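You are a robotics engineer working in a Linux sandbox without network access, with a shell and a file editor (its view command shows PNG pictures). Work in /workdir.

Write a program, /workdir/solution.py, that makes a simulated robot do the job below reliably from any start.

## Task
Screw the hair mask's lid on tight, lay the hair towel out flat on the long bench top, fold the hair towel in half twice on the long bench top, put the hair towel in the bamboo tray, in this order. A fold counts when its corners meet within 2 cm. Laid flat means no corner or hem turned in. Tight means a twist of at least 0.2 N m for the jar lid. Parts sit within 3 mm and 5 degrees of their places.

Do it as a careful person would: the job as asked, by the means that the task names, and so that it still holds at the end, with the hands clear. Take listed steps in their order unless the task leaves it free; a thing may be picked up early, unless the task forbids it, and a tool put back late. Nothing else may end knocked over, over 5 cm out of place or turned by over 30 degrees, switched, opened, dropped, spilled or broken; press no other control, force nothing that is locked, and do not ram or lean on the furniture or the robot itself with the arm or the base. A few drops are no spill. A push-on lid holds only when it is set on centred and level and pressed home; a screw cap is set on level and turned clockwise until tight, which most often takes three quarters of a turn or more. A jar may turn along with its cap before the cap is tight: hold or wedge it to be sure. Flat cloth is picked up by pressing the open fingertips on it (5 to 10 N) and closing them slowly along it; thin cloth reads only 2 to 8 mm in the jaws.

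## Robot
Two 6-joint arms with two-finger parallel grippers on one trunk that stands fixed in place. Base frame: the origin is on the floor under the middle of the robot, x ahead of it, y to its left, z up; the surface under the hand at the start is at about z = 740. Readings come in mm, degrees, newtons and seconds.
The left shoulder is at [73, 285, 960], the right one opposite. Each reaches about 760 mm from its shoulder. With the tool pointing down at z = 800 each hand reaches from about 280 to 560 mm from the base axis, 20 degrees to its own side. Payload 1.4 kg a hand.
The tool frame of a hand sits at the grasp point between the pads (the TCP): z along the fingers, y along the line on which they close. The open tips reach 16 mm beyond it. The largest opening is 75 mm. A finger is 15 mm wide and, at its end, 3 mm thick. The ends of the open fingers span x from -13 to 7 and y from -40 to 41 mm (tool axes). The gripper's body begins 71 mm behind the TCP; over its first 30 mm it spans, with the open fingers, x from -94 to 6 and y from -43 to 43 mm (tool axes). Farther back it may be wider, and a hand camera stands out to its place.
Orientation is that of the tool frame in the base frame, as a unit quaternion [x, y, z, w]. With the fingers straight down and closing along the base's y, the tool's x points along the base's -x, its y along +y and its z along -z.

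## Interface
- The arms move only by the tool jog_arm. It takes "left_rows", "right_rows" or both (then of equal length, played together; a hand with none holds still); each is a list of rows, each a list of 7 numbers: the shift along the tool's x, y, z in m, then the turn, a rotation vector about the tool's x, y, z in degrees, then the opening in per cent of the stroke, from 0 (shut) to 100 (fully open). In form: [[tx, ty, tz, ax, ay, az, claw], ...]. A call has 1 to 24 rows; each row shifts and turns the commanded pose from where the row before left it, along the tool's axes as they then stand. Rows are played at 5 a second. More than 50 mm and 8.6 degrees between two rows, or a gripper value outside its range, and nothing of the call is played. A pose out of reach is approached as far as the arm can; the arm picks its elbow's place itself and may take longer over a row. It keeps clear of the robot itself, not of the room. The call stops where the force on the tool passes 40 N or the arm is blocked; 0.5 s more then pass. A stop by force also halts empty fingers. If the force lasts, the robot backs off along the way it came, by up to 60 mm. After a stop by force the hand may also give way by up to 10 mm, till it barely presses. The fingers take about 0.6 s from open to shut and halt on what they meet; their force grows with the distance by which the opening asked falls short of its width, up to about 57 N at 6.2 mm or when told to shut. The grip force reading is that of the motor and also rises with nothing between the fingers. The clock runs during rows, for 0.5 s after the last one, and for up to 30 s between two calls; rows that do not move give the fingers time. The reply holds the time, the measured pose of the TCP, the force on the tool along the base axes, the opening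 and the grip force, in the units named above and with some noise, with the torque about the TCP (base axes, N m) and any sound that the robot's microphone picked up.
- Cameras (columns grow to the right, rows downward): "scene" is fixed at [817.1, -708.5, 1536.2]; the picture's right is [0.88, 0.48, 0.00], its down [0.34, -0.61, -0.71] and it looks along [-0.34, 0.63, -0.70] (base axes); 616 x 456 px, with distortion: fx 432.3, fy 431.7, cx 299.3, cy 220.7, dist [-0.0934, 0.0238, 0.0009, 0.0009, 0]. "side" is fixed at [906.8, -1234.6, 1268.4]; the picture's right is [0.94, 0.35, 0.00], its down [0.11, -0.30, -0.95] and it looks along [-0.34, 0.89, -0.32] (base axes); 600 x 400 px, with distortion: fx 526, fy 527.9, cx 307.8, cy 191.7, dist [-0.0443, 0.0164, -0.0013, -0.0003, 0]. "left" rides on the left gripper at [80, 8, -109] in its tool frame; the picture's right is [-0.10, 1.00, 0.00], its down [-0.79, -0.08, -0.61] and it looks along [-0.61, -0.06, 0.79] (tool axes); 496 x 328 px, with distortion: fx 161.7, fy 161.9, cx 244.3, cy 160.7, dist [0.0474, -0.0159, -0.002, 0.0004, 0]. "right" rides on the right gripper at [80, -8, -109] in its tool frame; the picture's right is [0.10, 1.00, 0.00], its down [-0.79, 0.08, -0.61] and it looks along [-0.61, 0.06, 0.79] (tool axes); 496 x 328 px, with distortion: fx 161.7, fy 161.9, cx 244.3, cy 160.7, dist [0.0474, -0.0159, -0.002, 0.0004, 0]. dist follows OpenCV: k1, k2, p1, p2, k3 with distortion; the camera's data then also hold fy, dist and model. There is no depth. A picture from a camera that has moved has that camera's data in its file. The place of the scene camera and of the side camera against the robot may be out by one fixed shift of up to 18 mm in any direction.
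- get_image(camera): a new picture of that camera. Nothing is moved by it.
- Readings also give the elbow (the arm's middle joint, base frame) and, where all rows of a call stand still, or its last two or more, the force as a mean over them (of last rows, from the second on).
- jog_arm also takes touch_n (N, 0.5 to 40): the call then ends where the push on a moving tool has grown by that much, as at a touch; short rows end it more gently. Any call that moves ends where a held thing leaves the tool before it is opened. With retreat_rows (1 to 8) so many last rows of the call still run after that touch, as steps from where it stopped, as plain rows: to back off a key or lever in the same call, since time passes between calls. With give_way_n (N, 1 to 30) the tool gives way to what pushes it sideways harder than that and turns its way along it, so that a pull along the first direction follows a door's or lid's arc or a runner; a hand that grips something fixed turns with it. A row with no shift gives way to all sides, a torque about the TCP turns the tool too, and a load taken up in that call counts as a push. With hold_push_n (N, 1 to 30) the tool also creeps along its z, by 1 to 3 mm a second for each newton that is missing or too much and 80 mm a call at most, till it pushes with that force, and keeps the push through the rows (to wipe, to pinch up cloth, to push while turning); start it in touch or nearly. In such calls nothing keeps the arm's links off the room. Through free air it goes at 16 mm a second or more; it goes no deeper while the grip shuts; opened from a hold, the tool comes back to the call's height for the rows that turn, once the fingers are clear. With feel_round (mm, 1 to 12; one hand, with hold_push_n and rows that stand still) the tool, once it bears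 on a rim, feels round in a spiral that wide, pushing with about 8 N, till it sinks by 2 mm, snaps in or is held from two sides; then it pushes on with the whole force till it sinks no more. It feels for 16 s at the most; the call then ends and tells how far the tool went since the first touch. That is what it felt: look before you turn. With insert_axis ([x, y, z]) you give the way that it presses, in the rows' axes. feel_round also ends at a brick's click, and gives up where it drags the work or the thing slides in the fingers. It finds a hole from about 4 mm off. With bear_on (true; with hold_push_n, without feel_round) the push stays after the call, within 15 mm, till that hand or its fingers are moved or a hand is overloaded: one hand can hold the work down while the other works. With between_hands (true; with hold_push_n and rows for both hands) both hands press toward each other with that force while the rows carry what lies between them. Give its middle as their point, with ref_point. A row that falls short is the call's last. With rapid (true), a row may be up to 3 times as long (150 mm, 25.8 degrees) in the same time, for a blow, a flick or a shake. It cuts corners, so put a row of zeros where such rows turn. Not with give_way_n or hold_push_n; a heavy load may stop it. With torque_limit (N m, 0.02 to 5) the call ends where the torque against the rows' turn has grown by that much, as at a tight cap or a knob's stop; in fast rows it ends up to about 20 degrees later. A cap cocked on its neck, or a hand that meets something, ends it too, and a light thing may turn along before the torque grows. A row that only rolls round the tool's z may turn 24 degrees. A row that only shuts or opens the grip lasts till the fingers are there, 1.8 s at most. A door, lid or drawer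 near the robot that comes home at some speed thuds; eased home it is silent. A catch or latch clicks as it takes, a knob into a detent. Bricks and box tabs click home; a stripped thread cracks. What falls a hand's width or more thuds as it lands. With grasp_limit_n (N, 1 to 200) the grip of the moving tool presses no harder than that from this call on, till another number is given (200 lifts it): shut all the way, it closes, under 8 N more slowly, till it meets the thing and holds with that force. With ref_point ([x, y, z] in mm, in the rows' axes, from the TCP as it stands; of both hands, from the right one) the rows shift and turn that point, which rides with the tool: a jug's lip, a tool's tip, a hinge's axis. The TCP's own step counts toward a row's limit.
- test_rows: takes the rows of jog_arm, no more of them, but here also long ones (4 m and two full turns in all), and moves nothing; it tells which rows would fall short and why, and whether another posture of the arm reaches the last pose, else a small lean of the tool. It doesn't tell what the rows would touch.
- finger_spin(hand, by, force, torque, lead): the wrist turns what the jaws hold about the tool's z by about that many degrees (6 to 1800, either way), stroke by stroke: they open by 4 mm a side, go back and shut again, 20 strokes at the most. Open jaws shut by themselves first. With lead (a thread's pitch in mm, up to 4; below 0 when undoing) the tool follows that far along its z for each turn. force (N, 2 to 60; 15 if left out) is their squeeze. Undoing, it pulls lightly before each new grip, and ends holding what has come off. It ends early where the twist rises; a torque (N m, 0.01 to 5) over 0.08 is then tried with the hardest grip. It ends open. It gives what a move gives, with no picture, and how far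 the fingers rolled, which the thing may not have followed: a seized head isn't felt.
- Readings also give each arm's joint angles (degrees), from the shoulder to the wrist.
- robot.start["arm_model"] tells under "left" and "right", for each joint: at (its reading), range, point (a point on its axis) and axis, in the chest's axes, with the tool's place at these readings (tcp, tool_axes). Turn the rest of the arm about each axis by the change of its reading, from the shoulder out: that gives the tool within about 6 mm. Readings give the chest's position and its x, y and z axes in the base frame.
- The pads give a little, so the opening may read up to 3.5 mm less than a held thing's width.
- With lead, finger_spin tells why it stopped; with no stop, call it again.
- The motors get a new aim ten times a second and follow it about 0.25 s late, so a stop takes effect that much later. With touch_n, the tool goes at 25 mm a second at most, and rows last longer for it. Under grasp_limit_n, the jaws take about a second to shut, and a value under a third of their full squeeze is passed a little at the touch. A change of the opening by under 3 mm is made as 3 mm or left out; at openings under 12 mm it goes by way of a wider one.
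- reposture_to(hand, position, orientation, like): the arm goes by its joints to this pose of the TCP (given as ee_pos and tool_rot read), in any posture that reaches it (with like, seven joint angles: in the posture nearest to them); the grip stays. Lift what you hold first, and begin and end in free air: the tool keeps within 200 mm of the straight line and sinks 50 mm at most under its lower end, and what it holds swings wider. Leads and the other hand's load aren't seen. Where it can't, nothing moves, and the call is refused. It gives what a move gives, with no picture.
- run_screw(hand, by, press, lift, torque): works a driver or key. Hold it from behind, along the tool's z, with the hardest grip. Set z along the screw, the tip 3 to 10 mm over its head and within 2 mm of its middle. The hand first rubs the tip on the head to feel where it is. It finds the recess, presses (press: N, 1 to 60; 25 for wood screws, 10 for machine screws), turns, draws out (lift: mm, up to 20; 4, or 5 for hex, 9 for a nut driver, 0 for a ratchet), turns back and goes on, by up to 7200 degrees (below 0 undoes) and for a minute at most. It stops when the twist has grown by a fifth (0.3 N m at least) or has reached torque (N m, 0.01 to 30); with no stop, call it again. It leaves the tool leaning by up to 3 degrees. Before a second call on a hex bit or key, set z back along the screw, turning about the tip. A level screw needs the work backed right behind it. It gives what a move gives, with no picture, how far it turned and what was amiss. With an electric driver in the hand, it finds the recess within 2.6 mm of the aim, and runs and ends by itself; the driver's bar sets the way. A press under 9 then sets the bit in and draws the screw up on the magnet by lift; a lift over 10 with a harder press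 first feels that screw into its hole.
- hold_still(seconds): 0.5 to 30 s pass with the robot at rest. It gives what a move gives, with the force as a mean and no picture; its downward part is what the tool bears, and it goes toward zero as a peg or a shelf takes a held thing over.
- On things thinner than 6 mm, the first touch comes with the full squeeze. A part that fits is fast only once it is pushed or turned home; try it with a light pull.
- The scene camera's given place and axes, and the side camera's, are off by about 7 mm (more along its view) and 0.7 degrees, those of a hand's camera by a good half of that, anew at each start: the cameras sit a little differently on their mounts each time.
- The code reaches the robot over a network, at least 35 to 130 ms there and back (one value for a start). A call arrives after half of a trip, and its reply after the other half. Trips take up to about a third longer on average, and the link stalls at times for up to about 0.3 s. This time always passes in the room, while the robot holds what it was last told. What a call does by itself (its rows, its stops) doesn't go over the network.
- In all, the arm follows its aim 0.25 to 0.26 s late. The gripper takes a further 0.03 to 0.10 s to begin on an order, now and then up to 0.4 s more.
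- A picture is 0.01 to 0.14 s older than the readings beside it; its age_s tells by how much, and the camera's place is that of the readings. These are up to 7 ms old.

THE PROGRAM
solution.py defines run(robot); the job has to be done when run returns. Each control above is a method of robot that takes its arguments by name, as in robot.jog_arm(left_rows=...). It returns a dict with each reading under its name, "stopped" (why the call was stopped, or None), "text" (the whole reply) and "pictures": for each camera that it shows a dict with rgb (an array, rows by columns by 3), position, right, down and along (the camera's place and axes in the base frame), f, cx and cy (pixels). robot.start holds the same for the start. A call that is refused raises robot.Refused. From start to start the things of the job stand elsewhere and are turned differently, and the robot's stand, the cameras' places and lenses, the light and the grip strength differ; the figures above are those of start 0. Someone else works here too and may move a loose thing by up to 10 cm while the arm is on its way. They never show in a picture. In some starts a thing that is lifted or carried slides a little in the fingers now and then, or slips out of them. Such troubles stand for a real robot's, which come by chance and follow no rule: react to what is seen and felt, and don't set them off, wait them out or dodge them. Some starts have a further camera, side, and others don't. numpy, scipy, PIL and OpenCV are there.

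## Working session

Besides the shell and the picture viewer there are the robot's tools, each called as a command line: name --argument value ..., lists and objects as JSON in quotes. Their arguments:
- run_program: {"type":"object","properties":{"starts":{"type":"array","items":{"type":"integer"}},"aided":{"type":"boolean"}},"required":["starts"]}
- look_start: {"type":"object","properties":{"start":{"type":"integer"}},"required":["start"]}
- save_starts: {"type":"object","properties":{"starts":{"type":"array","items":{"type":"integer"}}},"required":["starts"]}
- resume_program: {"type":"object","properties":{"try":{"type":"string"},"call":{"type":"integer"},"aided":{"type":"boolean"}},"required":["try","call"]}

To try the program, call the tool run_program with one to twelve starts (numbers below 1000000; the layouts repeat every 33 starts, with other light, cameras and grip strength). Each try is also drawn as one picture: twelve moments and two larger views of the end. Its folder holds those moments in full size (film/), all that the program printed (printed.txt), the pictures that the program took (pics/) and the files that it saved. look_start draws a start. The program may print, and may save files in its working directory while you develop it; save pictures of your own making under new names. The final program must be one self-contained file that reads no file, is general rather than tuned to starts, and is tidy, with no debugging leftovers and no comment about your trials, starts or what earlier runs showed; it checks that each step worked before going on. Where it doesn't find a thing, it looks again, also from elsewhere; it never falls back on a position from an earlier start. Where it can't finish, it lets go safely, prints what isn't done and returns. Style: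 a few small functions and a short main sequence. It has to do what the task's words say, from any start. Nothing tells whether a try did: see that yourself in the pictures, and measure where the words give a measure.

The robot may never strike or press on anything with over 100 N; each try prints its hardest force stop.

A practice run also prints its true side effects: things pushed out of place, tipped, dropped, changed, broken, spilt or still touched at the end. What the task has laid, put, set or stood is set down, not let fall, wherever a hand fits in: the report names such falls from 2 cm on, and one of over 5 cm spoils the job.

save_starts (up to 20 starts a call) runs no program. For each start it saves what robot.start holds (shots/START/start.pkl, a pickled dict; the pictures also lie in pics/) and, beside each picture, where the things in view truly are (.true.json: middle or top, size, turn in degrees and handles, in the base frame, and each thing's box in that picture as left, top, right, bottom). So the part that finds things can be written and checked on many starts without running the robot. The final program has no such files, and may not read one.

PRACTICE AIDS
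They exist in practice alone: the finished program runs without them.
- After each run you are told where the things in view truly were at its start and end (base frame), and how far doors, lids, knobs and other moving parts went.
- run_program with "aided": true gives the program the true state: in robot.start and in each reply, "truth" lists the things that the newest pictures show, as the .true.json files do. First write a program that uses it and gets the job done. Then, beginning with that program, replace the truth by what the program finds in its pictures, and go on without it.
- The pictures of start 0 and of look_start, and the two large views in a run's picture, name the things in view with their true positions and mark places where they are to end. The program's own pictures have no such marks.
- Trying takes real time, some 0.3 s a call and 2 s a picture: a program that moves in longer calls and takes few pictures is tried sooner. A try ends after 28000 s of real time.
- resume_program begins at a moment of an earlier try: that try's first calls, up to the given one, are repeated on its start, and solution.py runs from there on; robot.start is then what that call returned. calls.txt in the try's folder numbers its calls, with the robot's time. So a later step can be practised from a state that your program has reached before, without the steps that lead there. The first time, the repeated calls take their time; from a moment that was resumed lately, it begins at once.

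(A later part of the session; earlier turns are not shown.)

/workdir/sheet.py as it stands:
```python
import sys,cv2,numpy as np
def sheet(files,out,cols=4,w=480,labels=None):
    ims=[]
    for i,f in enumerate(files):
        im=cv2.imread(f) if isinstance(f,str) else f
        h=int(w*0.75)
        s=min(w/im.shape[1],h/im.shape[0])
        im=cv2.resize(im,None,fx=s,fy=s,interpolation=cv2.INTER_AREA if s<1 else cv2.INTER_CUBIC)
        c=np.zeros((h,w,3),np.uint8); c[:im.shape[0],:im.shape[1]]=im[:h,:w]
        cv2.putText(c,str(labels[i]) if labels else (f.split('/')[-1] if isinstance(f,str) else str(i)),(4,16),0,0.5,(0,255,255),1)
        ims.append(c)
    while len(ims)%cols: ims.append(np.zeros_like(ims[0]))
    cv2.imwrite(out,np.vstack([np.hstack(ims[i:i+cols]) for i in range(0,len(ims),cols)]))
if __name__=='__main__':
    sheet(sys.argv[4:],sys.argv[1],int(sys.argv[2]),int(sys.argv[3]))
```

View /tmp/s0.png

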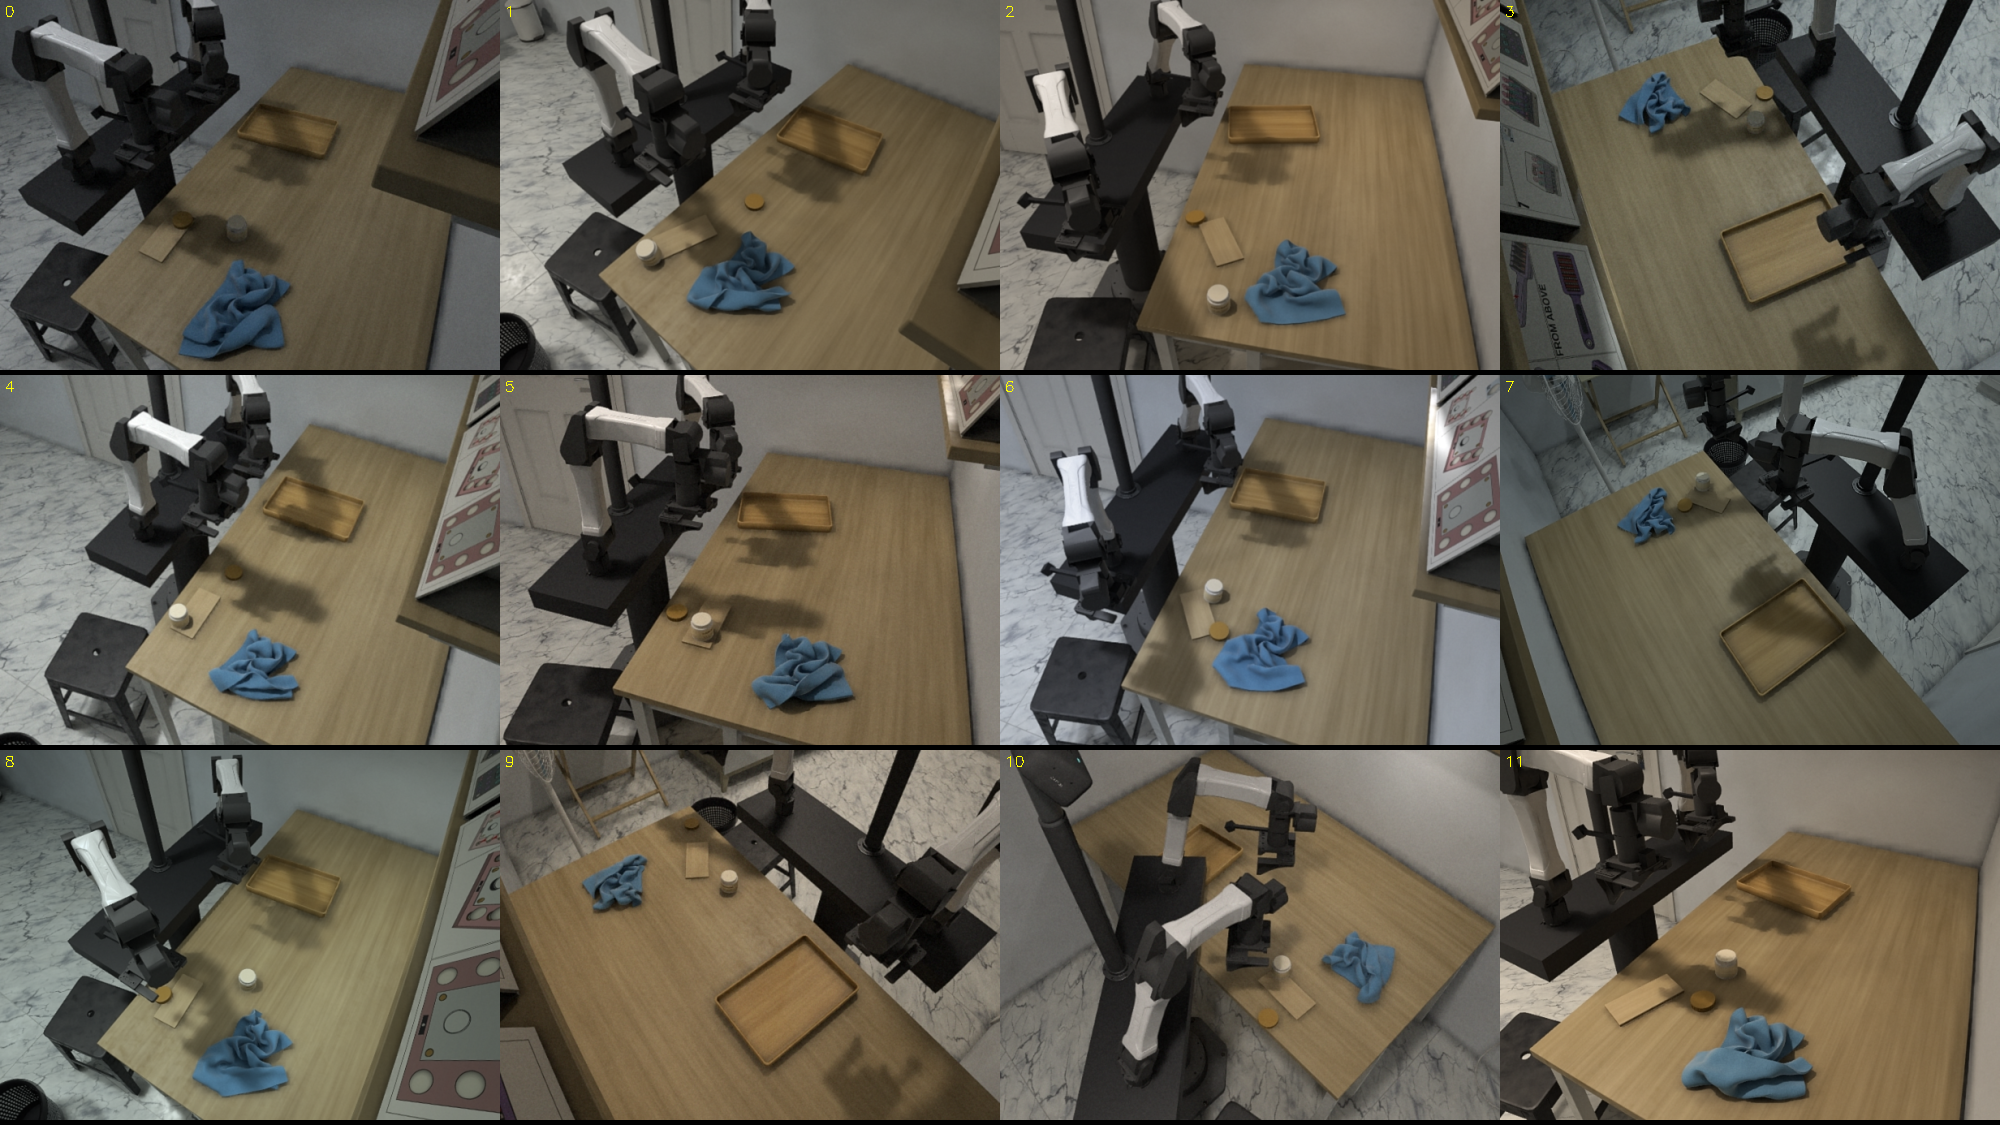

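View /tmp/s1.png

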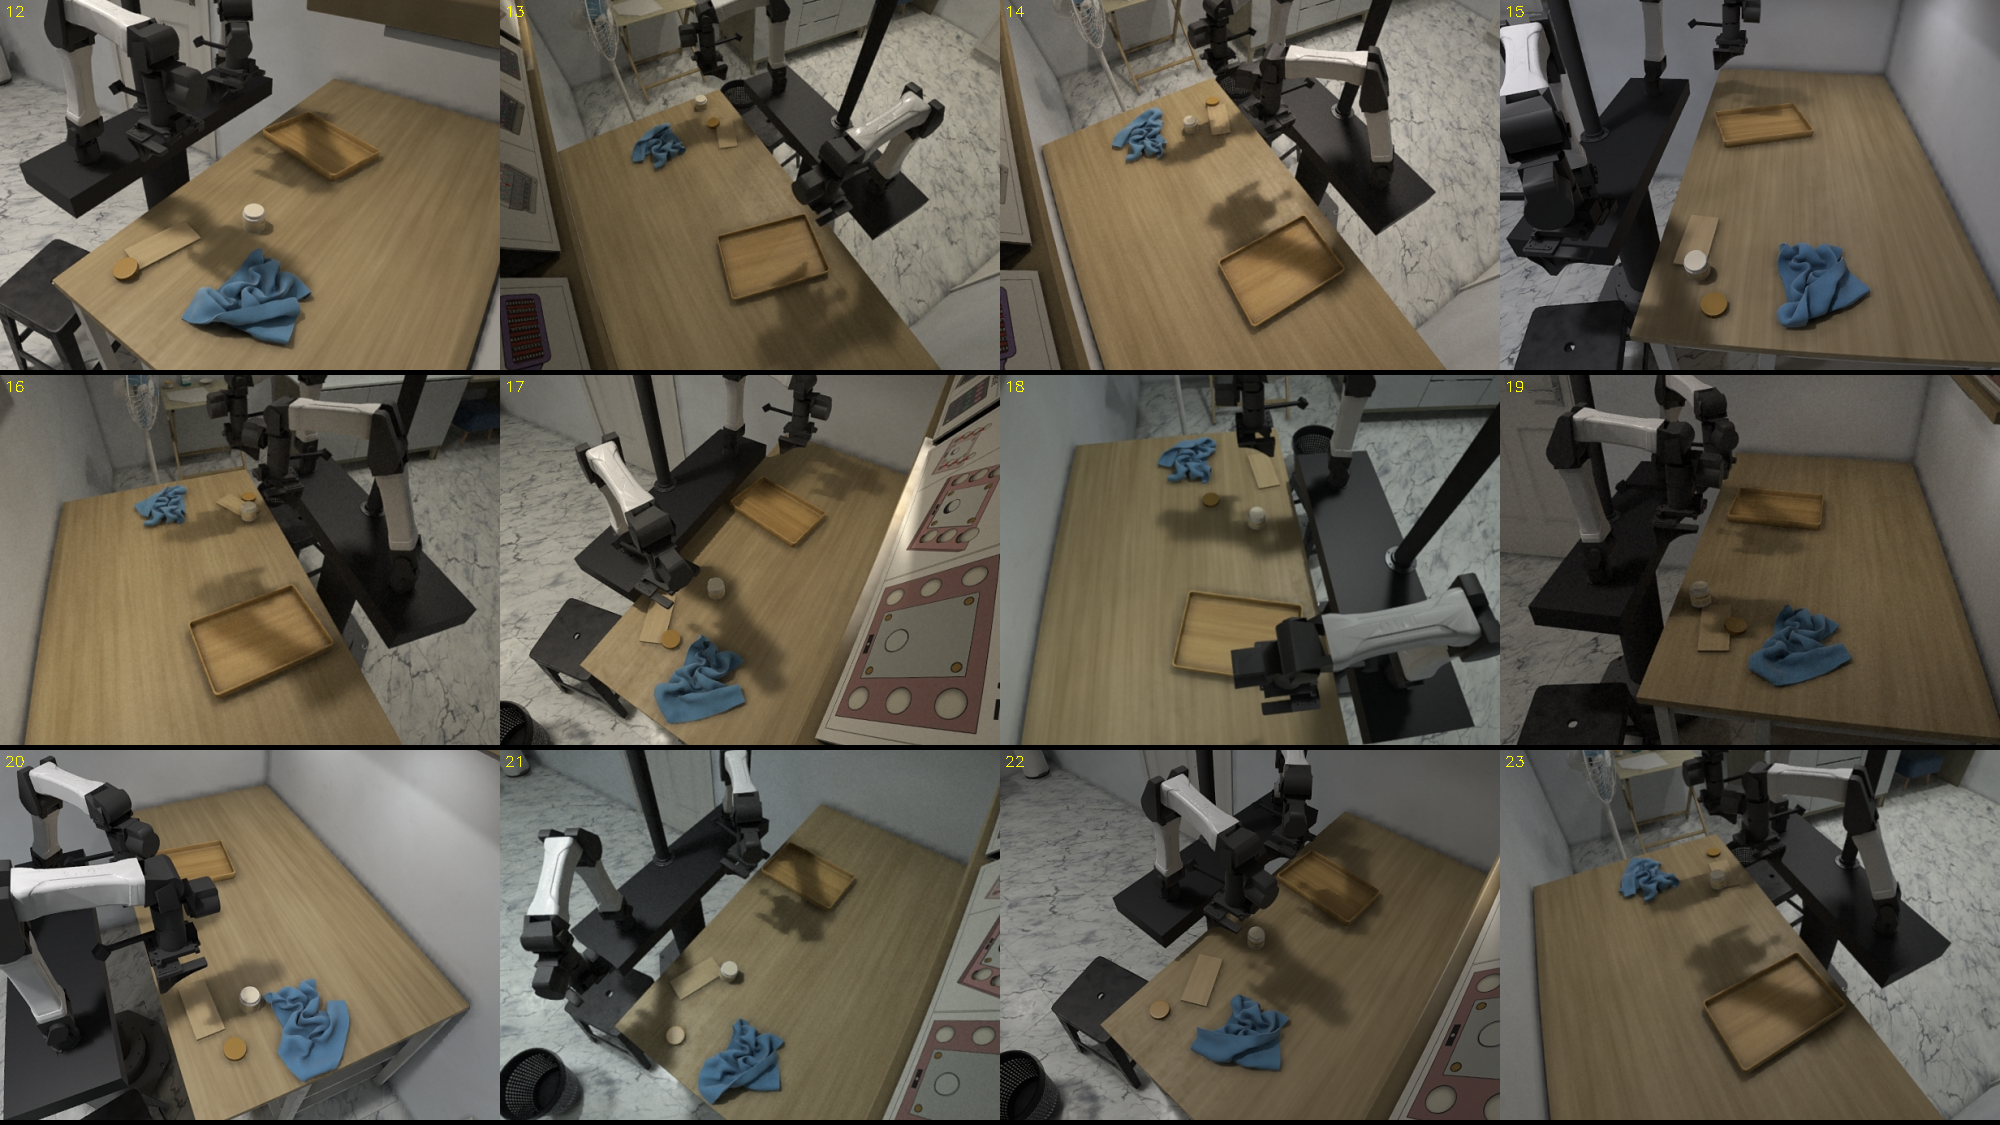

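View /tmp/s2.png

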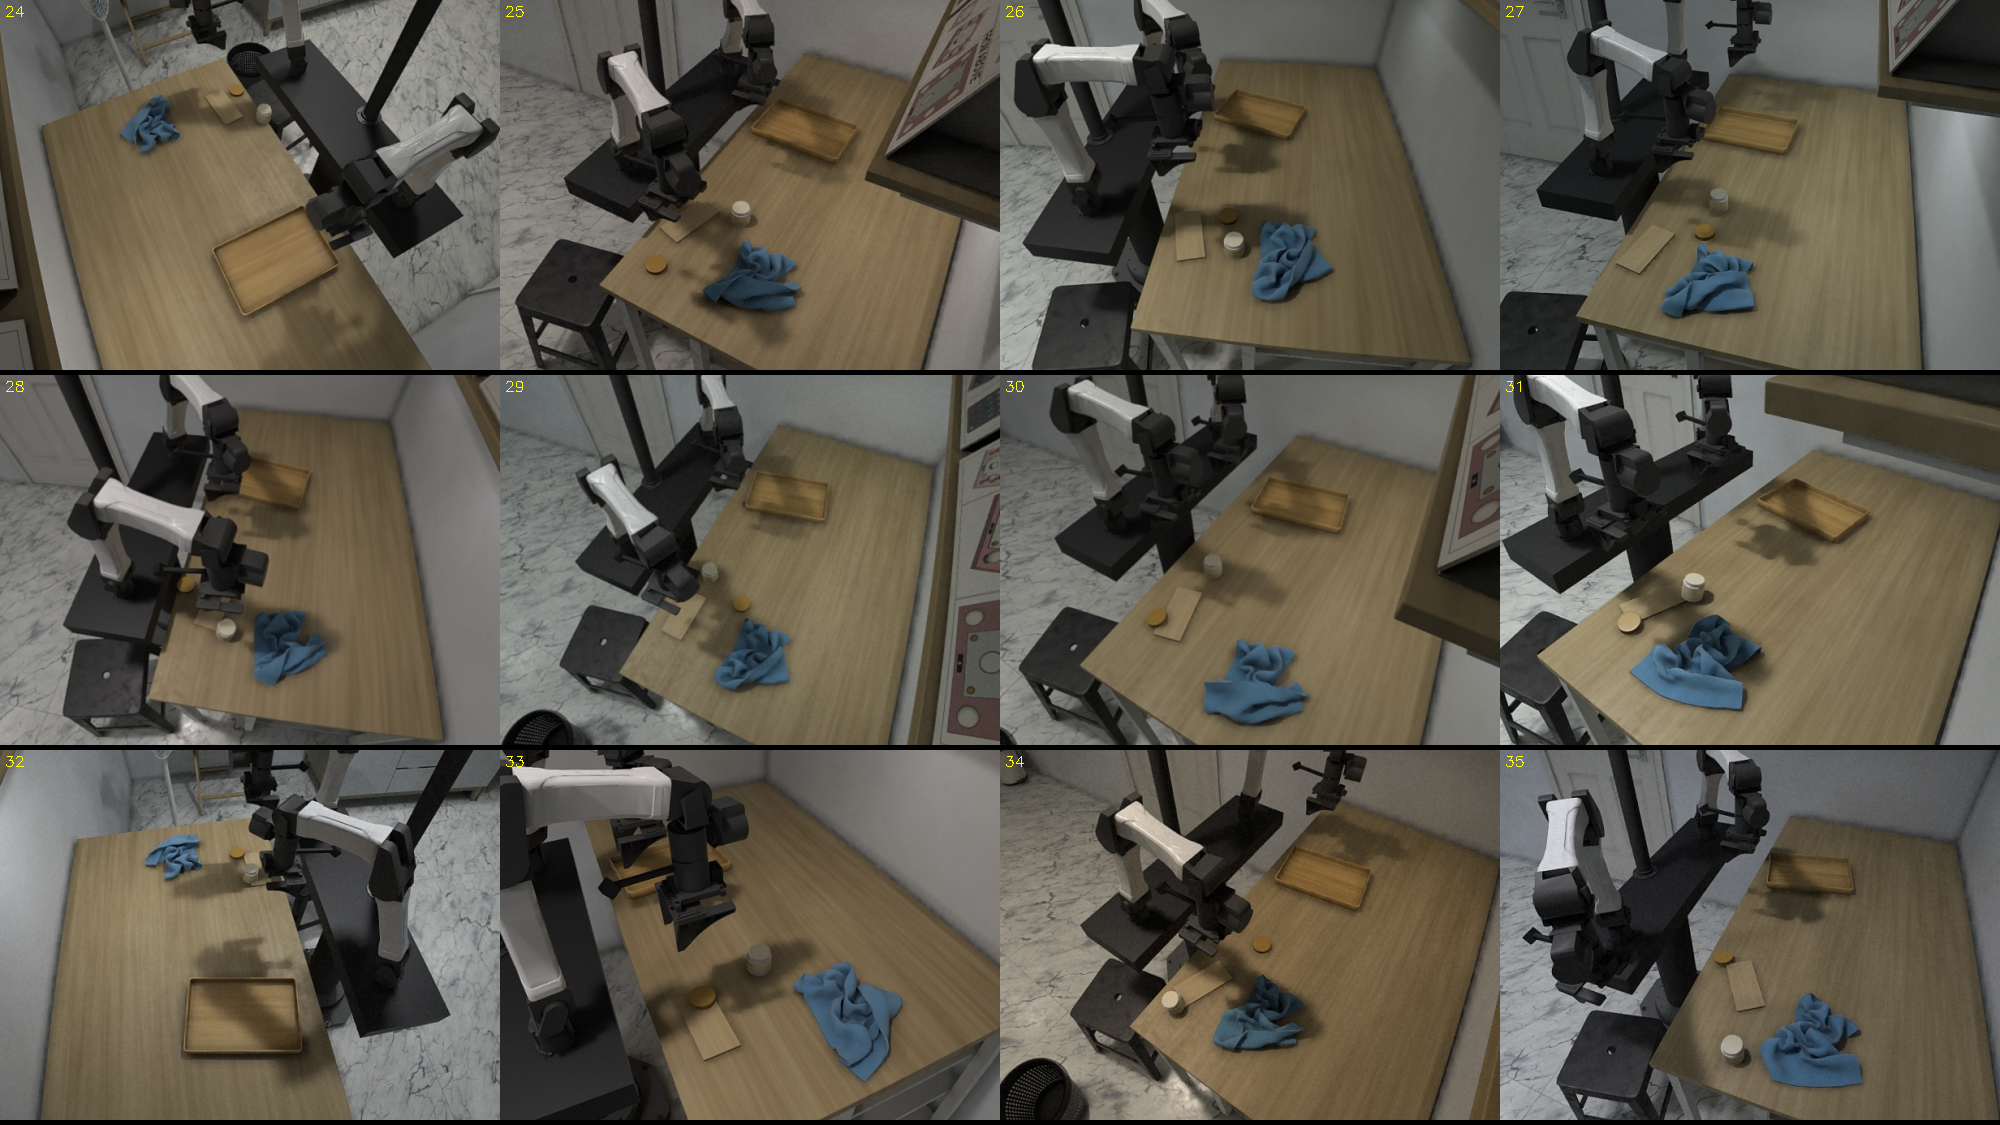

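```bash
cd /workdir; python3 -c "
import json,pickle,os
for i in range(40):
    T={}
    for c in ['scene','left','right','side']:
        f=f'shots/{i}/pics/000_{c}.true.json'
        if os.path.exists(f):
            for t in json.load(open(f))['things']: T[t['name']]=t
    d=pickle.load(open(f'shots/{i}/start.pkl','rb'))
    P=d['pictures']
    f=lambda v:'('+','.join('%d'%x for x in v)+')'
    g=lambda n:(f(T[n].get('centre',T[n].get('top')))+('y%d'%T[n]['yaw'] if n in('jar board','bamboo tray','long bench top') else '')+('T%d'%T[n]['tilt'] if T[n].get('tilt') else '')) if n in T else None
    print(i,'side' in P,'J',g('hair mask jar'),'L',g('jar lid'),'B',g('jar board'),'Tw',g('hair towel'),T['hair towel']['lies_open'],'Tr',g('bamboo tray'),'Be',g('long bench top'))
    if i==0: print(T.keys())
print()
for i in range(40):
    d=pickle.load(open(f'shots/{i}/start.pkl','rb'))
    P=d['pictures']
    print(i,f(P['scene']['position']),P['scene']['rgb'].shape,P['scene']['f'],P['left']['rgb'].shape,P['left']['f'],f(d['left_ee_pos']),f(d['right_ee_pos']),f(d['chest position']), f(P['side']['position']) if 'side' in P else '')
S=set()
for i in range(40):
    for t in json.load(open(f'shots/{i}/pics/000_scene.true.json'))['things']: S.add((t['name'],tuple(t.get('size',[]))))
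print(S)
"
```

```text
0 True J (503,-192,768) L (346,-233,755) B (333,-288,744)y-88 Tw (625,-387,758) 0.33 Tr (437,317,755)y-86 Be (635,135,740)y-90
dict_keys(['hair mask jar', 'jar lid', 'hair towel', 'long bench top', 'towel basket', 'jar board', 'bamboo tray'])
1 True J (302,-440,772)T11 L (403,-113,747) B (324,-334,744)y-111 Tw (541,-325,760) 0.31 Tr (435,290,755)y-82 Be (635,135,740)y-90
2 True J (467,-472,768) L (330,-193,751)T9 B (422,-263,744)y-58 Tw (649,-374,758) 0.35 Tr None Be (685,135,740)y-90
3 True J (333,-232,768) L (247,-340,747) B (376,-378,744)y-66 Tw (598,-459,761) 0.29 Tr (429,182,755)y-92 Be (635,35,740)y-90
4 True J (288,-466,776) L (344,-226,747) B (314,-415,744)y-90 Tw (564,-503,760) 0.27 Tr (465,184,755)y-89 Be (635,35,740)y-90
5 True J (374,-342,776) L (276,-288,747) B (371,-297,744)y-91 Tw (652,-396,761) 0.28 Tr (438,315,755)y-77 Be (635,135,740)y-90
6 True J (367,-255,772)T11 L (429,-374,752)T10 B (345,-330,744)y-54 Tw (578,-392,758) 0.36 Tr (437,258,755)y-87 Be (635,85,740)y-90
7 True J (389,-421,773)T13 L (499,-373,751)T9 B (412,-355,744)y-58 Tw (638,-408,761) 0.27 Tr (492,235,755)y-90 Be (685,85,740)y-90
8 True J (465,-214,768) L (258,-390,753)T12 B (309,-374,744)y-86 Tw (582,-408,758) 0.34 Tr (404,263,755)y-86 Be (585,85,740)y-90
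9 True J (354,-219,768) L (288,-556,747) B (373,-387,744)y-123 Tw (643,-456,760) 0.29 Tr (458,187,755)y-89 Be (635,35,740)y-90
10 True J (414,65,776) L (377,-88,747) B (431,-1,744)y-47 Tw (666,90,762) 0.27 Tr (97,501,755)y-38 Be (353,474,740)y-45
11 True J (474,-156,768) L (480,-275,747) B (354,-330,744)y-111 Tw (653,-370,760) 0.28 Tr (463,317,755)y-100 Be (635,135,740)y-90
12 True J (494,-147,768) L (351,-444,751)T9 B (357,-334,744)y-106 Tw (628,-338,759) 0.3 Tr (448,285,755)y-107 Be (635,135,740)y-90
13 True J (363,-487,768) L (368,-353,753)T12 B (343,-277,744)y-111 Tw (632,-355,760) 0.28 Tr (472,290,755)y-104 Be (635,135,740)y-90
14 True J (458,-315,768) L (313,-405,752)T10 B (337,-303,744)y-110 Tw (648,-372,758) 0.34 Tr None Be (635,135,740)y-90
15 True J (346,-397,773)T13 L (396,-480,747) B (326,-295,744)y-94 Tw (619,-406,760) 0.28 Tr (464,283,755)y-72 Be (635,135,740)y-90
16 True J (324,-215,776) L (287,-338,747) B (344,-296,744)y-58 Tw (622,-379,759) 0.31 Tr (448,279,755)y-83 Be (635,135,740)y-90
17 True J (343,-242,768) L (318,-458,752)T10 B (237,-419,744)y-66 Tw (469,-504,759) 0.32 Tr (343,197,755)y-101 Be (535,35,740)y-90
18 True J (321,-251,768) L (466,-361,747) B (266,-484,744)y-83 Tw (531,-559,761) 0.26 Tr (416,130,755)y-104 Be (585,-15,740)y-90
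19 True J (306,-228,773)T12 L (420,-318,752)T11 B (366,-321,744)y-82 Tw (589,-356,758) 0.33 Tr (473,311,755)y-93 Be (635,135,740)y-90
20 True J (508,-315,768) L (423,-421,747) B (379,-276,744)y-89 Tw (628,-422,758) 0.35 Tr None Be (685,135,740)y-90
21 True J (422,-209,773)T12 L (412,-470,747) B (339,-281,744)y-110 Tw (629,-407,760) 0.31 Tr (419,342,755)y-94 Be (635,135,740)y-90
22 True J (339,-205,768) L (280,-573,747) B (303,-418,744)y-65 Tw (517,-473,760) 0.29 Tr (387,171,755)y-96 Be (585,-15,740)y-90
23 True J (370,-214,776) L (303,-420,747) B (325,-271,744)y-97 Tw (609,-372,757) 0.36 Tr (438,327,755)y-85 Be (635,135,740)y-90
24 True J (236,-236,768) L (268,-406,747) B (351,-355,744)y-85 Tw (639,-396,759) 0.3 Tr (465,260,755)y-90 Be (635,85,740)y-90
25 True J (400,-233,768) L (279,-491,747) B (270,-308,744)y-106 Tw (537,-410,760) 0.27 Tr (404,243,755)y-92 Be (585,85,740)y-90
26 True J (455,-315,768) L (422,-203,747) B (317,-280,744)y-74 Tw (605,-331,759) 0.3 Tr None Be (635,135,740)y-90
27 True J (404,-243,768) L (398,-364,747) B (260,-464,744)y-103 Tw (474,-542,761) 0.28 Tr (398,201,755)y-94 Be (585,-15,740)y-90
28 True J (365,-345,772)T9 L (207,-204,747) B (315,-256,744)y-101 Tw (544,-362,760) 0.29 Tr (416,309,755)y-101 Be (585,135,740)y-90
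29 True J (334,-236,768) L (485,-292,747) B (322,-406,744)y-92 Tw (600,-441,759) 0.29 Tr (460,243,755)y-79 Be (635,35,740)y-90
30 True J (359,-222,768) L (322,-452,753)T13 B (360,-404,744)y-77 Tw (652,-477,760) 0.29 Tr (470,217,755)y-81 Be (635,35,740)y-90
31 True J (404,-203,774)T15 L (342,-372,752)T10 B (338,-281,744)y-112 Tw (557,-353,756) 0.33 Tr None Be (635,135,740)y-90
32 True J (348,-213,776) L (375,-345,751)T9 B (312,-260,744)y-89 Tw (618,-377,760) 0.29 Tr (465,299,755)y-99 Be (635,135,740)y-90
33 True J (503,-192,768) L (346,-233,755) B (333,-288,744)y-88 Tw (625,-387,758) 0.33 Tr (437,317,755)y-86 Be (635,135,740)y-90
34 True J (302,-440,772)T11 L (403,-113,747) B (324,-334,744)y-111 Tw (541,-325,760) 0.31 Tr (435,290,755)y-82 Be (635,135,740)y-90
35 True J (467,-472,768) L (330,-193,751)T9 B (422,-263,744)y-58 Tw (649,-374,758) 0.35 Tr (484,337,755)y-78 Be (685,135,740)y-90
36 True J (333,-232,768) L (247,-340,747) B (376,-378,744)y-66 Tw (598,-459,761) 0.29 Tr (429,182,755)y-92 Be (635,35,740)y-90
37 True J (288,-466,776) L (344,-226,747) B (314,-415,744)y-90 Tw (564,-503,760) 0.27 Tr (465,185,755)y-89 Be (635,35,740)y-90
38 True J (374,-342,776) L (276,-288,747) B (371,-297,744)y-91 Tw (652,-396,761) 0.28 Tr (438,315,755)y-77 Be (635,135,740)y-90
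39 True J (367,-256,772)T11 L (429,-375,752)T10 B (345,-330,744)y-54 Tw (578,-393,758) 0.36 Tr (437,258,755)y-87 Be (635,85,740)y-90

0 (817,-708,1536) (456, 616, 3) 432.3 (328, 496, 3) 161.7 (272,18,989) (286,-271,987) (0,0,960) (906,-1234,1268)
1 (793,-658,1592) (456, 616, 3) 433.5 (328, 496, 3) 161.7 (272,-9,989) (270,-323,987) (0,0,959) (-284,-1127,1291)
2 (653,-1123,1732) (456, 616, 3) 570.4 (328, 496, 3) 161.7 (271,-15,989) (180,-533,987) (0,0,960) (354,-1704,1476)
3 (719,549,1976) (456, 616, 3) 570.4 (328, 496, 3) 161.7 (306,300,987) (307,-341,987) (0,0,960) (-95,-868,1280)
4 (788,-989,1863) (456, 616, 3) 534.3 (328, 496, 3) 161.7 (273,-11,989) (283,-319,1026) (0,0,960) (97,-1326,1420)
5 (732,-1128,1637) (456, 616, 3) 570.4 (328, 496, 3) 161.7 (270,-17,989) (286,-271,1018) (0,0,959) (10,-887,1167)
6 (705,-987,1866) (456, 616, 3) 547.1 (328, 496, 3) 161.7 (270,-20,990) (167,-535,987) (0,0,959) (812,-970,1115)
7 (735,384,1699) (456, 616, 3) 379.4 (328, 496, 3) 161.7 (272,-29,989) (272,-380,987) (0,0,960) (178,-995,1113)
8 (710,-647,1679) (456, 616, 3) 401.6 (328, 496, 3) 161.7 (269,-35,988) (297,-432,987) (0,0,960) (-503,-865,1455)
9 (763,388,1636) (456, 616, 3) 426.5 (328, 496, 3) 161.7 (303,297,985) (157,-537,985) (0,0,960) (618,-1010,1292)
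10 (333,-631,1964) (456, 616, 3) 570.4 (328, 496, 3) 161.7 (341,292,987) (272,-18,988) (0,0,960) (1325,-590,1335)
11 (865,-799,1403) (456, 616, 3) 485.8 (328, 496, 3) 161.7 (270,37,988) (288,-268,987) (0,0,960) (219,-957,1124)
12 (912,-740,1442) (456, 616, 3) 497.4 (328, 496, 3) 161.7 (270,20,989) (328,-283,987) (0,0,960) (116,-1201,1454)
13 (705,520,1693) (456, 616, 3) 354.1 (328, 496, 3) 161.7 (306,301,987) (304,-380,987) (0,0,960) (796,-921,1212)
14 (696,544,1687) (456, 616, 3) 375.7 (328, 496, 3) 161.7 (273,17,988) (278,-278,986) (0,0,960) (220,-946,1152)
15 (486,-906,1452) (456, 616, 3) 449.9 (328, 496, 3) 161.7 (306,301,986) (162,-539,985) (0,0,959) (-781,-499,1318)
16 (603,698,1503) (456, 616, 3) 396.2 (328, 496, 3) 161.7 (271,12,989) (290,-266,987) (0,0,960) (847,-881,1213)
17 (688,-688,1693) (456, 616, 3) 403.7 (328, 496, 3) 161.7 (305,299,986) (297,-410,987) (0,0,960) (747,-1044,1076)
18 (425,418,1678) (456, 616, 3) 430.4 (328, 496, 3) 161.7 (306,301,987) (277,-356,987) (0,0,960) (802,-1032,1146)
19 (579,-1190,1614) (456, 616, 3) 570.4 (328, 496, 3) 161.7 (273,17,988) (251,-301,1014) (0,0,960) (28,-919,1215)
20 (317,-724,1590) (456, 616, 3) 425.6 (328, 496, 3) 161.7 (271,-10,989) (299,-296,987) (0,0,959) (-118,-1087,1415)
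21 (721,-559,1729) (456, 616, 3) 397.0 (328, 496, 3) 161.7 (273,17,989) (182,-527,986) (0,0,960) (-565,-861,1183)
22 (740,-744,1661) (456, 616, 3) 421.1 (328, 496, 3) 161.7 (271,-34,988) (317,-336,988) (0,0,960) (198,-1091,1213)
23 (698,678,1539) (456, 616, 3) 389.9 (328, 496, 3) 161.7 (271,-9,989) (283,-273,987) (0,0,960) (36,-1285,1145)
24 (650,423,1725) (456, 616, 3) 391.4 (328, 496, 3) 161.7 (306,300,987) (309,-449,987) (0,0,960) (480,-1403,1214)
25 (816,-1027,1788) (456, 616, 3) 570.4 (328, 496, 3) 161.7 (272,-7,989) (313,-470,987) (0,0,960) (863,-938,1156)
26 (546,-801,1553) (456, 616, 3) 409.5 (328, 496, 3) 161.7 (271,-7,988) (289,-267,1030) (0,0,960) (95,-1264,1287)
27 (724,-1258,1670) (456, 616, 3) 570.4 (328, 496, 3) 161.7 (305,299,987) (300,-366,987) (0,0,960) (313,-1138,1127)
28 (468,-661,1689) (456, 616, 3) 394.0 (328, 496, 3) 161.7 (271,11,989) (328,-338,987) (0,0,960) (175,-971,1123)
29 (680,-681,1728) (456, 616, 3) 383.2 (328, 496, 3) 161.7 (272,-8,989) (317,-443,987) (0,0,960) (153,-1026,1287)
30 (812,-790,1576) (456, 616, 3) 428.4 (328, 496, 3) 161.7 (272,-2,989) (262,-293,986) (0,0,960) (252,-1094,1105)
31 (914,-729,1463) (456, 616, 3) 479.6 (328, 496, 3) 161.7 (273,19,988) (332,-333,987) (0,0,960) (343,-987,1165)
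32 (520,578,1685) (456, 616, 3) 398.1 (328, 496, 3) 161.7 (272,21,988) (277,-279,1026) (0,0,960) (798,-1228,1430)
33 (188,-806,1452) (456, 616, 3) 512.6 (328, 496, 3) 161.7 (271,36,988) (300,-255,987) (0,0,960) (862,-905,1098)
34 (683,-632,1667) (456, 616, 3) 404.7 (328, 496, 3) 161.7 (311,361,985) (320,-306,987) (0,0,960) (82,-962,1079)
35 (639,-819,1553) (456, 616, 3) 421.5 (328, 496, 3) 161.7 (273,22,988) (180,-534,986) (0,0,959) (355,-1652,1618)
36 (695,433,1616) (456, 616, 3) 417.6 (328, 496, 3) 161.7 (271,-15,989) (307,-367,987) (0,0,960) (-139,-891,1133)
37 (721,-609,1714) (456, 616, 3) 405.8 (328, 496, 3) 161.7 (272,-5,989) (302,-419,987) (0,0,960) (-210,-1215,1381)
38 (805,-969,1810) (456, 616, 3) 549.2 (328, 496, 3) 161.7 (271,-4,989) (237,-313,986) (0,0,960) (143,-1313,1162)
39 (516,-1097,1788) (456, 616, 3) 543.5 (328, 496, 3) 161.7 (398,299,885) (167,-534,1033) (0,0,960) (786,-932,1274)
{('bamboo tray', (220.0, 330.0, 30.0)), ('jar lid', (58.0, 58.0, 14.0)), ('long bench top', (1390.0, 800.0)), ('hair towel', ()), ('jar board', (170.0, 80.0, 8.0)), ('towel basket', (210.0, 320.0)), ('hair mask jar', (56.0, 56.0, 56.0))}
```

```bash
cd /workdir; python3 -c "
import json,numpy as np,itertools
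for i in range(33):
    t=[t for t in json.load(open(f'shots/{i}/pics/000_scene.true.json'))['things'] if t['name']=='hair towel'][0]
    c=np.array(t['own_corners']); m=np.array(t['centre'])
    print(i,[tuple(int(x) for x in (p-[m[0],m[1],740])) for p in c],t['top_z'])
"
python3 -c "
from sheet import *
import json
ims=[]
L=[0,1,2,5,6,11,12,15,19,20,30,31]
for i in L:
    t=[t for t in json.load(open(f'shots/{i}/pics/000_scene.true.json'))['things'] if t['name']=='hair towel'][0]
    b=t['box']; im=cv2.imread(f'shots/{i}/pics/000_scene.png')
    c=im[max(0,b[1]-10):b[3]+10,max(0,b[0]-10):b[2]+10]
    ims.append(np.clip(c*1.6,0,255).astype(np.uint8))
sheet(ims,'/tmp/a.png',4,480,L)
"
```

```text
0 [(-55, 111, 3), (73, 90, 3), (50, 44, 9), (-72, -154, 3)] 792.0
1 [(-44, 118, 3), (71, 81, 3), (115, 31, 31), (-40, -111, 3)] 792.0
2 [(-3, 130, 4), (98, 60, 3), (133, -66, 4), (-77, -75, 3)] 790.0
3 [(-73, 92, 3), (54, 95, 3), (64, 78, 26), (-24, -111, 10)] 807.0
4 [(-44, 107, 3), (78, 86, 3), (123, 9, 13), (-58, -99, 3)] 797.0
5 [(-51, 111, 4), (72, 76, 3), (65, 55, 10), (-50, -113, 3)] 808.0
6 [(-7, 135, 4), (100, 67, 3), (127, -62, 18), (-87, -80, 4)] 792.0
7 [(-27, 117, 3), (86, 65, 3), (71, 53, 17), (-58, -94, 3)] 806.0
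8 [(-26, 127, 4), (88, 77, 3), (130, -11, 14), (-83, -104, 3)] 792.0
9 [(6, 116, 3), (102, 37, 3), (96, 18, 19), (-84, -76, 3)] 806.0
10 [(-114, 44, 3), (-3, 106, 3), (5, 91, 12), (39, -100, 3)] 805.0
11 [(-55, 101, 3), (69, 81, 3), (115, 37, 16), (-103, -32, 5)] 790.0
12 [(-29, 116, 3), (86, 74, 3), (75, 45, 28), (-91, -120, 3)] 794.0
13 [(-73, 93, 3), (54, 94, 3), (125, 29, 12), (-35, -106, 10)] 796.0
14 [(-8, 133, 12), (93, 70, 3), (128, -23, 13), (-91, -94, 3)] 789.0
15 [(-58, 108, 3), (66, 86, 3), (67, 72, 22), (-25, -102, 3)] 800.0
16 [(-33, 117, 3), (84, 77, 3), (70, 49, 12), (-52, -95, 4)] 794.0
17 [(-56, 113, 3), (68, 86, 3), (134, 8, 12), (-33, -99, 5)] 792.0
18 [(-37, 117, 4), (77, 76, 3), (122, 10, 16), (-56, -101, 3)] 793.0
19 [(-20, 124, 3), (91, 63, 3), (130, -30, 11), (-72, -83, 4)] 791.0
20 [(-51, 119, 3), (73, 85, 3), (123, 9, 18), (-54, -100, 3)] 791.0
21 [(-62, 105, 3), (61, 102, 3), (55, 73, 22), (-11, -151, 3)] 803.0
22 [(-60, 99, 3), (62, 98, 3), (61, 73, 24), (-113, -71, 24)] 800.0
23 [(-85, 93, 3), (37, 106, 3), (101, 64, 12), (20, -183, 3)] 794.0
24 [(-54, 106, 3), (69, 86, 3), (77, 69, 30), (-31, -127, 3)] 794.0
25 [(-57, 102, 3), (68, 82, 3), (119, 35, 24), (-52, -109, 23)] 797.0
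26 [(-53, 112, 3), (70, 80, 3), (57, 60, 18), (-40, -93, 3)] 795.0
27 [(-32, 109, 3), (85, 78, 3), (75, 53, 17), (-46, -109, 3)] 796.0
28 [(-72, 94, 3), (55, 97, 3), (121, 36, 13), (-21, -118, 3)] 799.0
29 [(-52, 110, 3), (72, 78, 3), (57, 61, 20), (-46, -91, 3)] 802.0
30 [(-76, 90, 3), (48, 105, 3), (121, 37, 12), (-109, -66, 29)] 793.0
31 [(-17, 124, 8), (92, 90, 7), (134, -45, 6), (-117, -114, 3)] 790.0
32 [(-73, 91, 3), (50, 103, 3), (125, 29, 12), (-108, -43, 28)] 793.0
```

View /tmp/a.png

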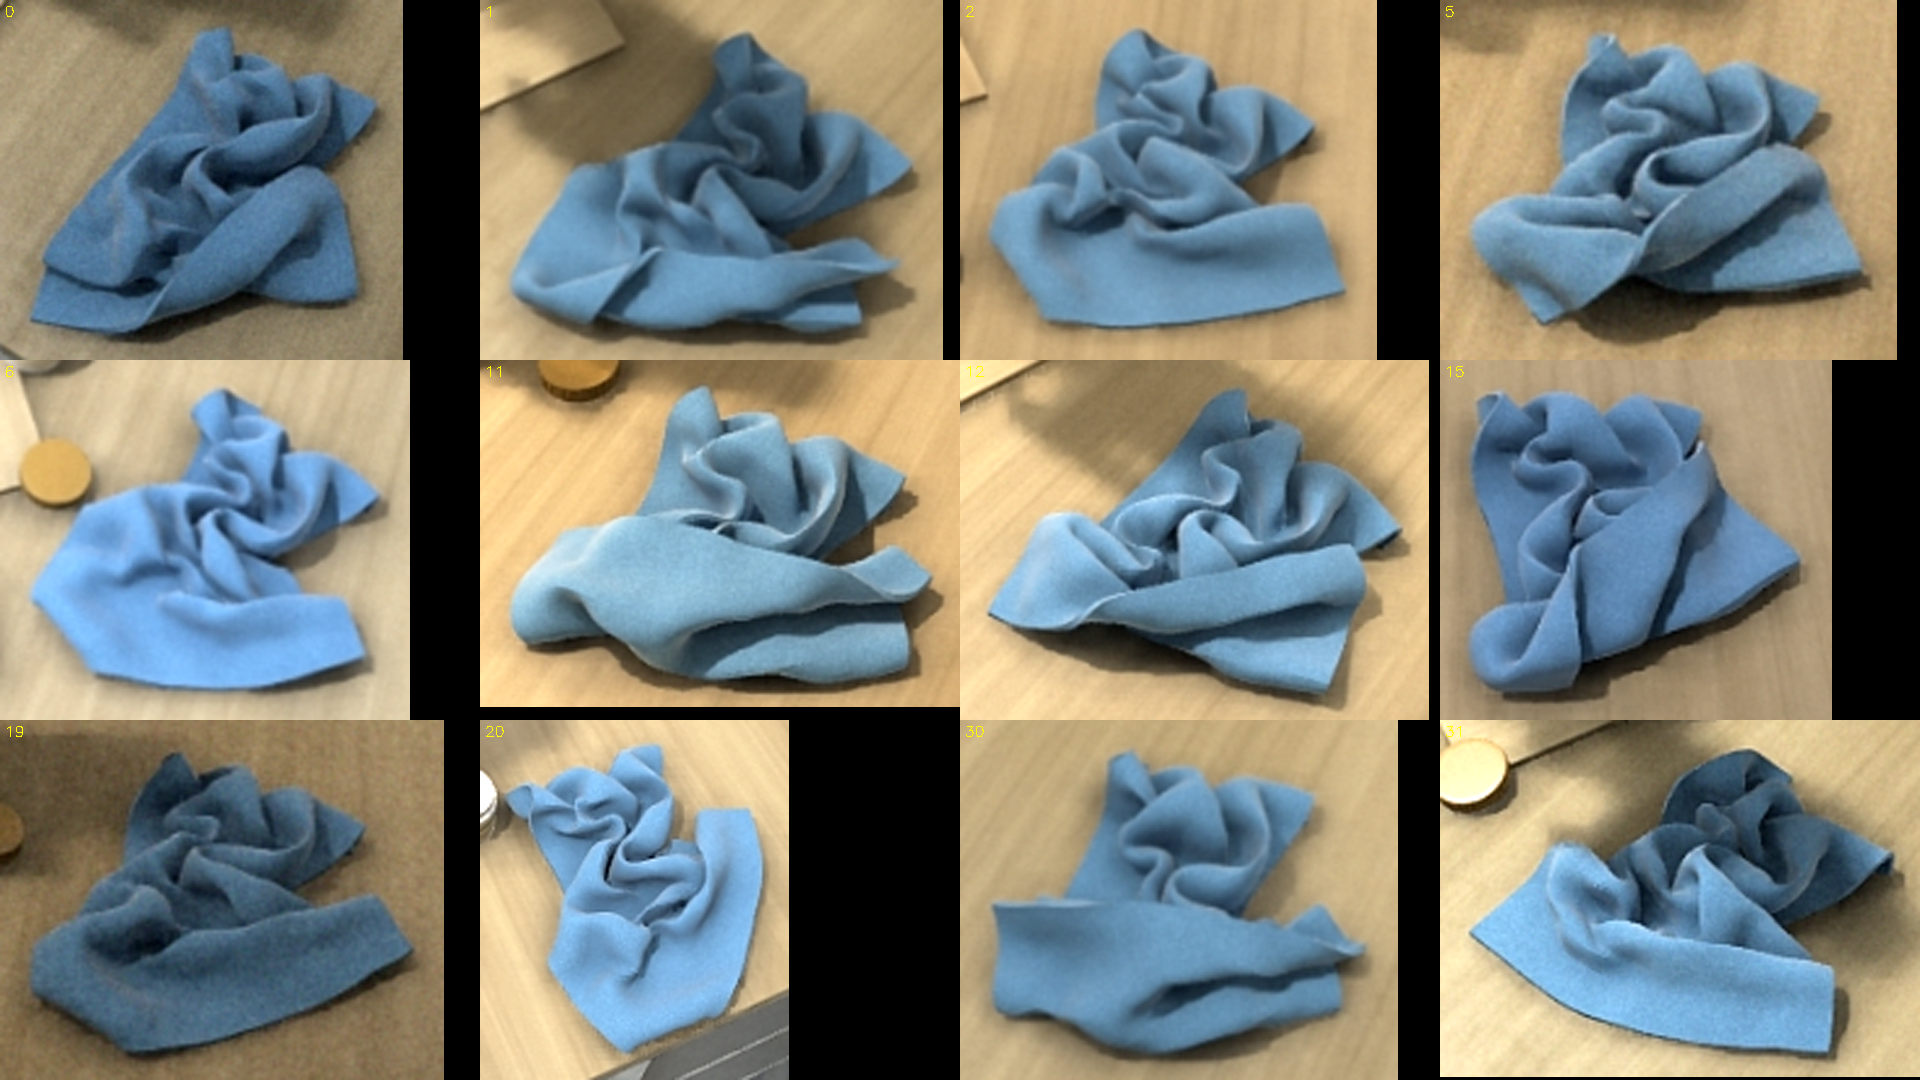

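```bash
mkdir -p /workdir/dev && cd /workdir && cat > solution.py <<'E'
import numpy as np, time, os, pickle
from scipy.spatial.transform import Rotation as Rot

def pose(r,h):
    return np.array(r[h+'_ee_pos'],float), Rot.from_quat(r[h+'_tool_rot']).as_matrix()

def rows_to(p,R,p1,R1,grip,step=40,dstep=7):
    rv=Rot.from_matrix(R.T@R1).as_rotvec(degrees=True)
    n=int(max(1,np.ceil(np.linalg.norm(p1-p)/step),np.ceil(np.linalg.norm(rv)/dstep)))
    rows=[];Rk=R
    for k in range(n):
        rows.append([*(Rk.T@(p1-p)/n/1000),*(rv/n),grip])
        Rk=Rk@Rot.from_rotvec(rv/n,degrees=True).as_matrix()
    return [[float(x) for x in r] for r in rows]

DOWN=np.array([[-1,0,0],[0,1,0],[0,0,-1.]])
def run(robot):
    print(os.getcwd(),os.listdir('.'), os.path.exists('/workdir/sheet.py'))
    print([a for a in dir(robot) if not a.startswith('_')])
    r=robot.start
    print(r.keys()); print(r['truth'])
    t=time.time()
    p,R=pose(r,'right')
    r=robot.jog_arm(right_rows=rows_to(p,R,np.array([400,-230,880.]),DOWN,100))
    print(time.time()-t); print(r['text']); print(r.keys(), r['pictures'].keys()); print(r.get('truth'))
    t=time.time()
    r=robot.get_image(camera='right'); print(time.time()-t, r.keys(), r['text'])
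    t=time.time()
    r=robot.hold_still(seconds=2); print(time.time()-t, r['text'])
    t=time.time()
    r=robot.jog_arm(right_rows=[[0,0,0,0,0,0,0]]); print(time.time()-t, r['text'])
    r=robot.get_image(camera='right')
    r=robot.jog_arm(right_rows=[[0,0,0,0,0,0,100]]); print(time.time()-t, r['text'])
    r=robot.test_rows(right_rows=[[-0.3,0,0,0,0,0,100]]); print(r)
    t=time.time()
    r=robot.get_image(camera='scene'); print(time.time()-t)
E
```

```text
(no output)
```

run_program --starts '[0]' --aided true

```text
start 0: the program ran to its end; ended at 7 s after 8 calls; force stops 0; side effects: none; picture: runs/003_start0/film.png
truly, at the start (base frame, mm): hair mask jar middle [503.0, -192.0, 768.0], turned -104.0 degrees; jar lid middle [346.0, -233.0, 755.0], turned 155.0 degrees; hair towel middle [625.0, -387.0, 758.0], its own corners [[570.0, -276.0, 743.0], [698.0, -297.0, 743.0], [675.0, -343.0, 749.0], [553.0, -541.0, 743.0]], 33% lying open; long bench top top [635.0, 135.0, 740.0], turned -90.0 degrees; towel basket top [437.0, 317.0, 745.0], turned -86.0 degrees; jar board middle [333.0, -288.0, 744.0], turned -88.0 degrees; bamboo tray middle [437.0, 317.0, 755.0], turned -86.0 degrees
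truly, at the end (base frame, mm): hair mask jar middle [503.0, -192.0, 768.0], turned -104.0 degrees; jar lid middle [346.0, -233.0, 755.0], turned 155.0 degrees; hair towel middle [625.0, -387.0, 758.0], its own corners [[570.0, -276.0, 743.0], [698.0, -297.0, 743.0], [675.0, -343.0, 749.0], [553.0, -541.0, 743.0]], 33% lying open; long bench top top [635.0, 135.0, 740.0], turned -90.0 degrees; towel basket top [437.0, 317.0, 745.0], turned -86.0 degrees; jar board middle [333.0, -288.0, 744.0], turned -88.0 degrees; bamboo tray middle [437.0, 317.0, 755.0], turned -86.0 degrees
rn about the tool's z of: [110.0, -130.0]
chest position: [0.1, -0.1, 960.0]
chest axes: [[1.0, 0.0, 0.0], [0.0, 1.0, 0.0], [0.0, 0.0, 1.0]]
2.3664393424987793 time_s: 6.8
left_ee_pos: [272.0, 18.4, 989.1]
left_tool_rot: [0.002, 1.0, -0.004, 0.002]
left_contact_force: [-0.7, -0.2, -0.4]
left_mean force: [0.05, 0.1, -0.06]
left_wrist_torque: [0.03, -0.03, 0.01]
left_finger_gap: 75.0
left_grip_force: 0.0
left_joint angles: [47.7, 24.2, 0.0, 73.0, 82.3, 89.8, 47.5]
left_elbow: [145.9, 204.9, 1201.0]
right_ee_pos: [399.3, -231.9, 879.6]
right_tool_rot: [0.0, 1.0, 0.001, 0.0]
right_contact_force: [-0.6, -1.4, -0.6]
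right_mean force: [-1.53, -0.63, 0.24]
right_wrist_torque: [-0.05, 0.02, -0.01]
right_finger_gap: 74.8
right_grip_force: 0.1
right_joint angles: [10.0, 28.8, 0.0, 91.4, 59.8, 89.9, 10.0]
right_elbow: [205.0, -274.1, 1191.0]
right joints allow a turn about the tool's z of: [110.0, -130.0]
chest position: [0.1, -0.1, 960.0]
chest axes: [[1.0, 0.0, 0.0], [0.0, 1.0, 0.0], [0.0, 0.0, 1.0]]
{'stopped': None, 'text': 'right hand would fall short: row 1 (row 1: joint 4 at its end (1 is at the shoulder); short by 179.0 mm and 0.0 degrees; no clear posture reaches the last pose from here)', 'right hand would fall short': 'row 1 (row 1: joint 4 at its end (1 is at the shoulder); short by 179.0 mm and 0.0 degrees; no clear posture reaches the last pose from here)', 'truth': [{'name': 'hair mask jar', 'centre': [503.0, -192.0, 768.0], 'size': [56.0, 56.0, 56.0], 'yaw': -104.0, 'tilt': 0, 'foot_top_z': [740.0, 796.0]}, {'name': 'jar lid', 'centre': [346.0, -233.0, 755.0], 'size': [58.0, 58.0, 14.0], 'yaw': 155.0, 'tilt': 0, 'foot_top_z': [748.0, 762.0]}, {'name': 'hair towel', 'centre': [625.0, -387.0, 758.0], 'corners': [[553.0, -541.0, 743.0], [747.0, -415.0, 743.0], [700.0, -271.0, 751.0], [544.0, -285.0, 749.0]], 'top_z': 792.0, 'own_corners': [[570.0, -276.0, 743.0], [698.0, -297.0, 743.0], [675.0, -343.0, 749.0], [553.0, -541.0, 743.0]], 'lies_open': 0.33}, {'name': 'long bench top', 'top': [635.0, 135.0, 740.0], 'size': [1390.0, 800.0], 'yaw': -90.0}, {'name': 'towel basket', 'top': [437.0, 317.0, 745.0], 'size': [210.0, 320.0], 'yaw': -86.0}, {'name': 'jar board', 'centre': [333.0, -288.0, 744.0], 'size': [170.0, 80.0, 8.0], 'yaw': -88.0, 'tilt': 0, 'foot_top_z': [740.0, 748.0]}, {'name': 'bamboo tray', 'centre': [437.0, 317.0, 755.0], 'size': [220.0, 330.0, 30.0], 'yaw': -86.0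, 'tilt': 0, 'foot_top_z': [740.0, 770.0]}], 'pictures': {}}
0.7344815731048584
```

```bash
cd /workdir; ls; 
```

```text
dev
pics
runs
sheet.py
shots
solution.py
start0
```

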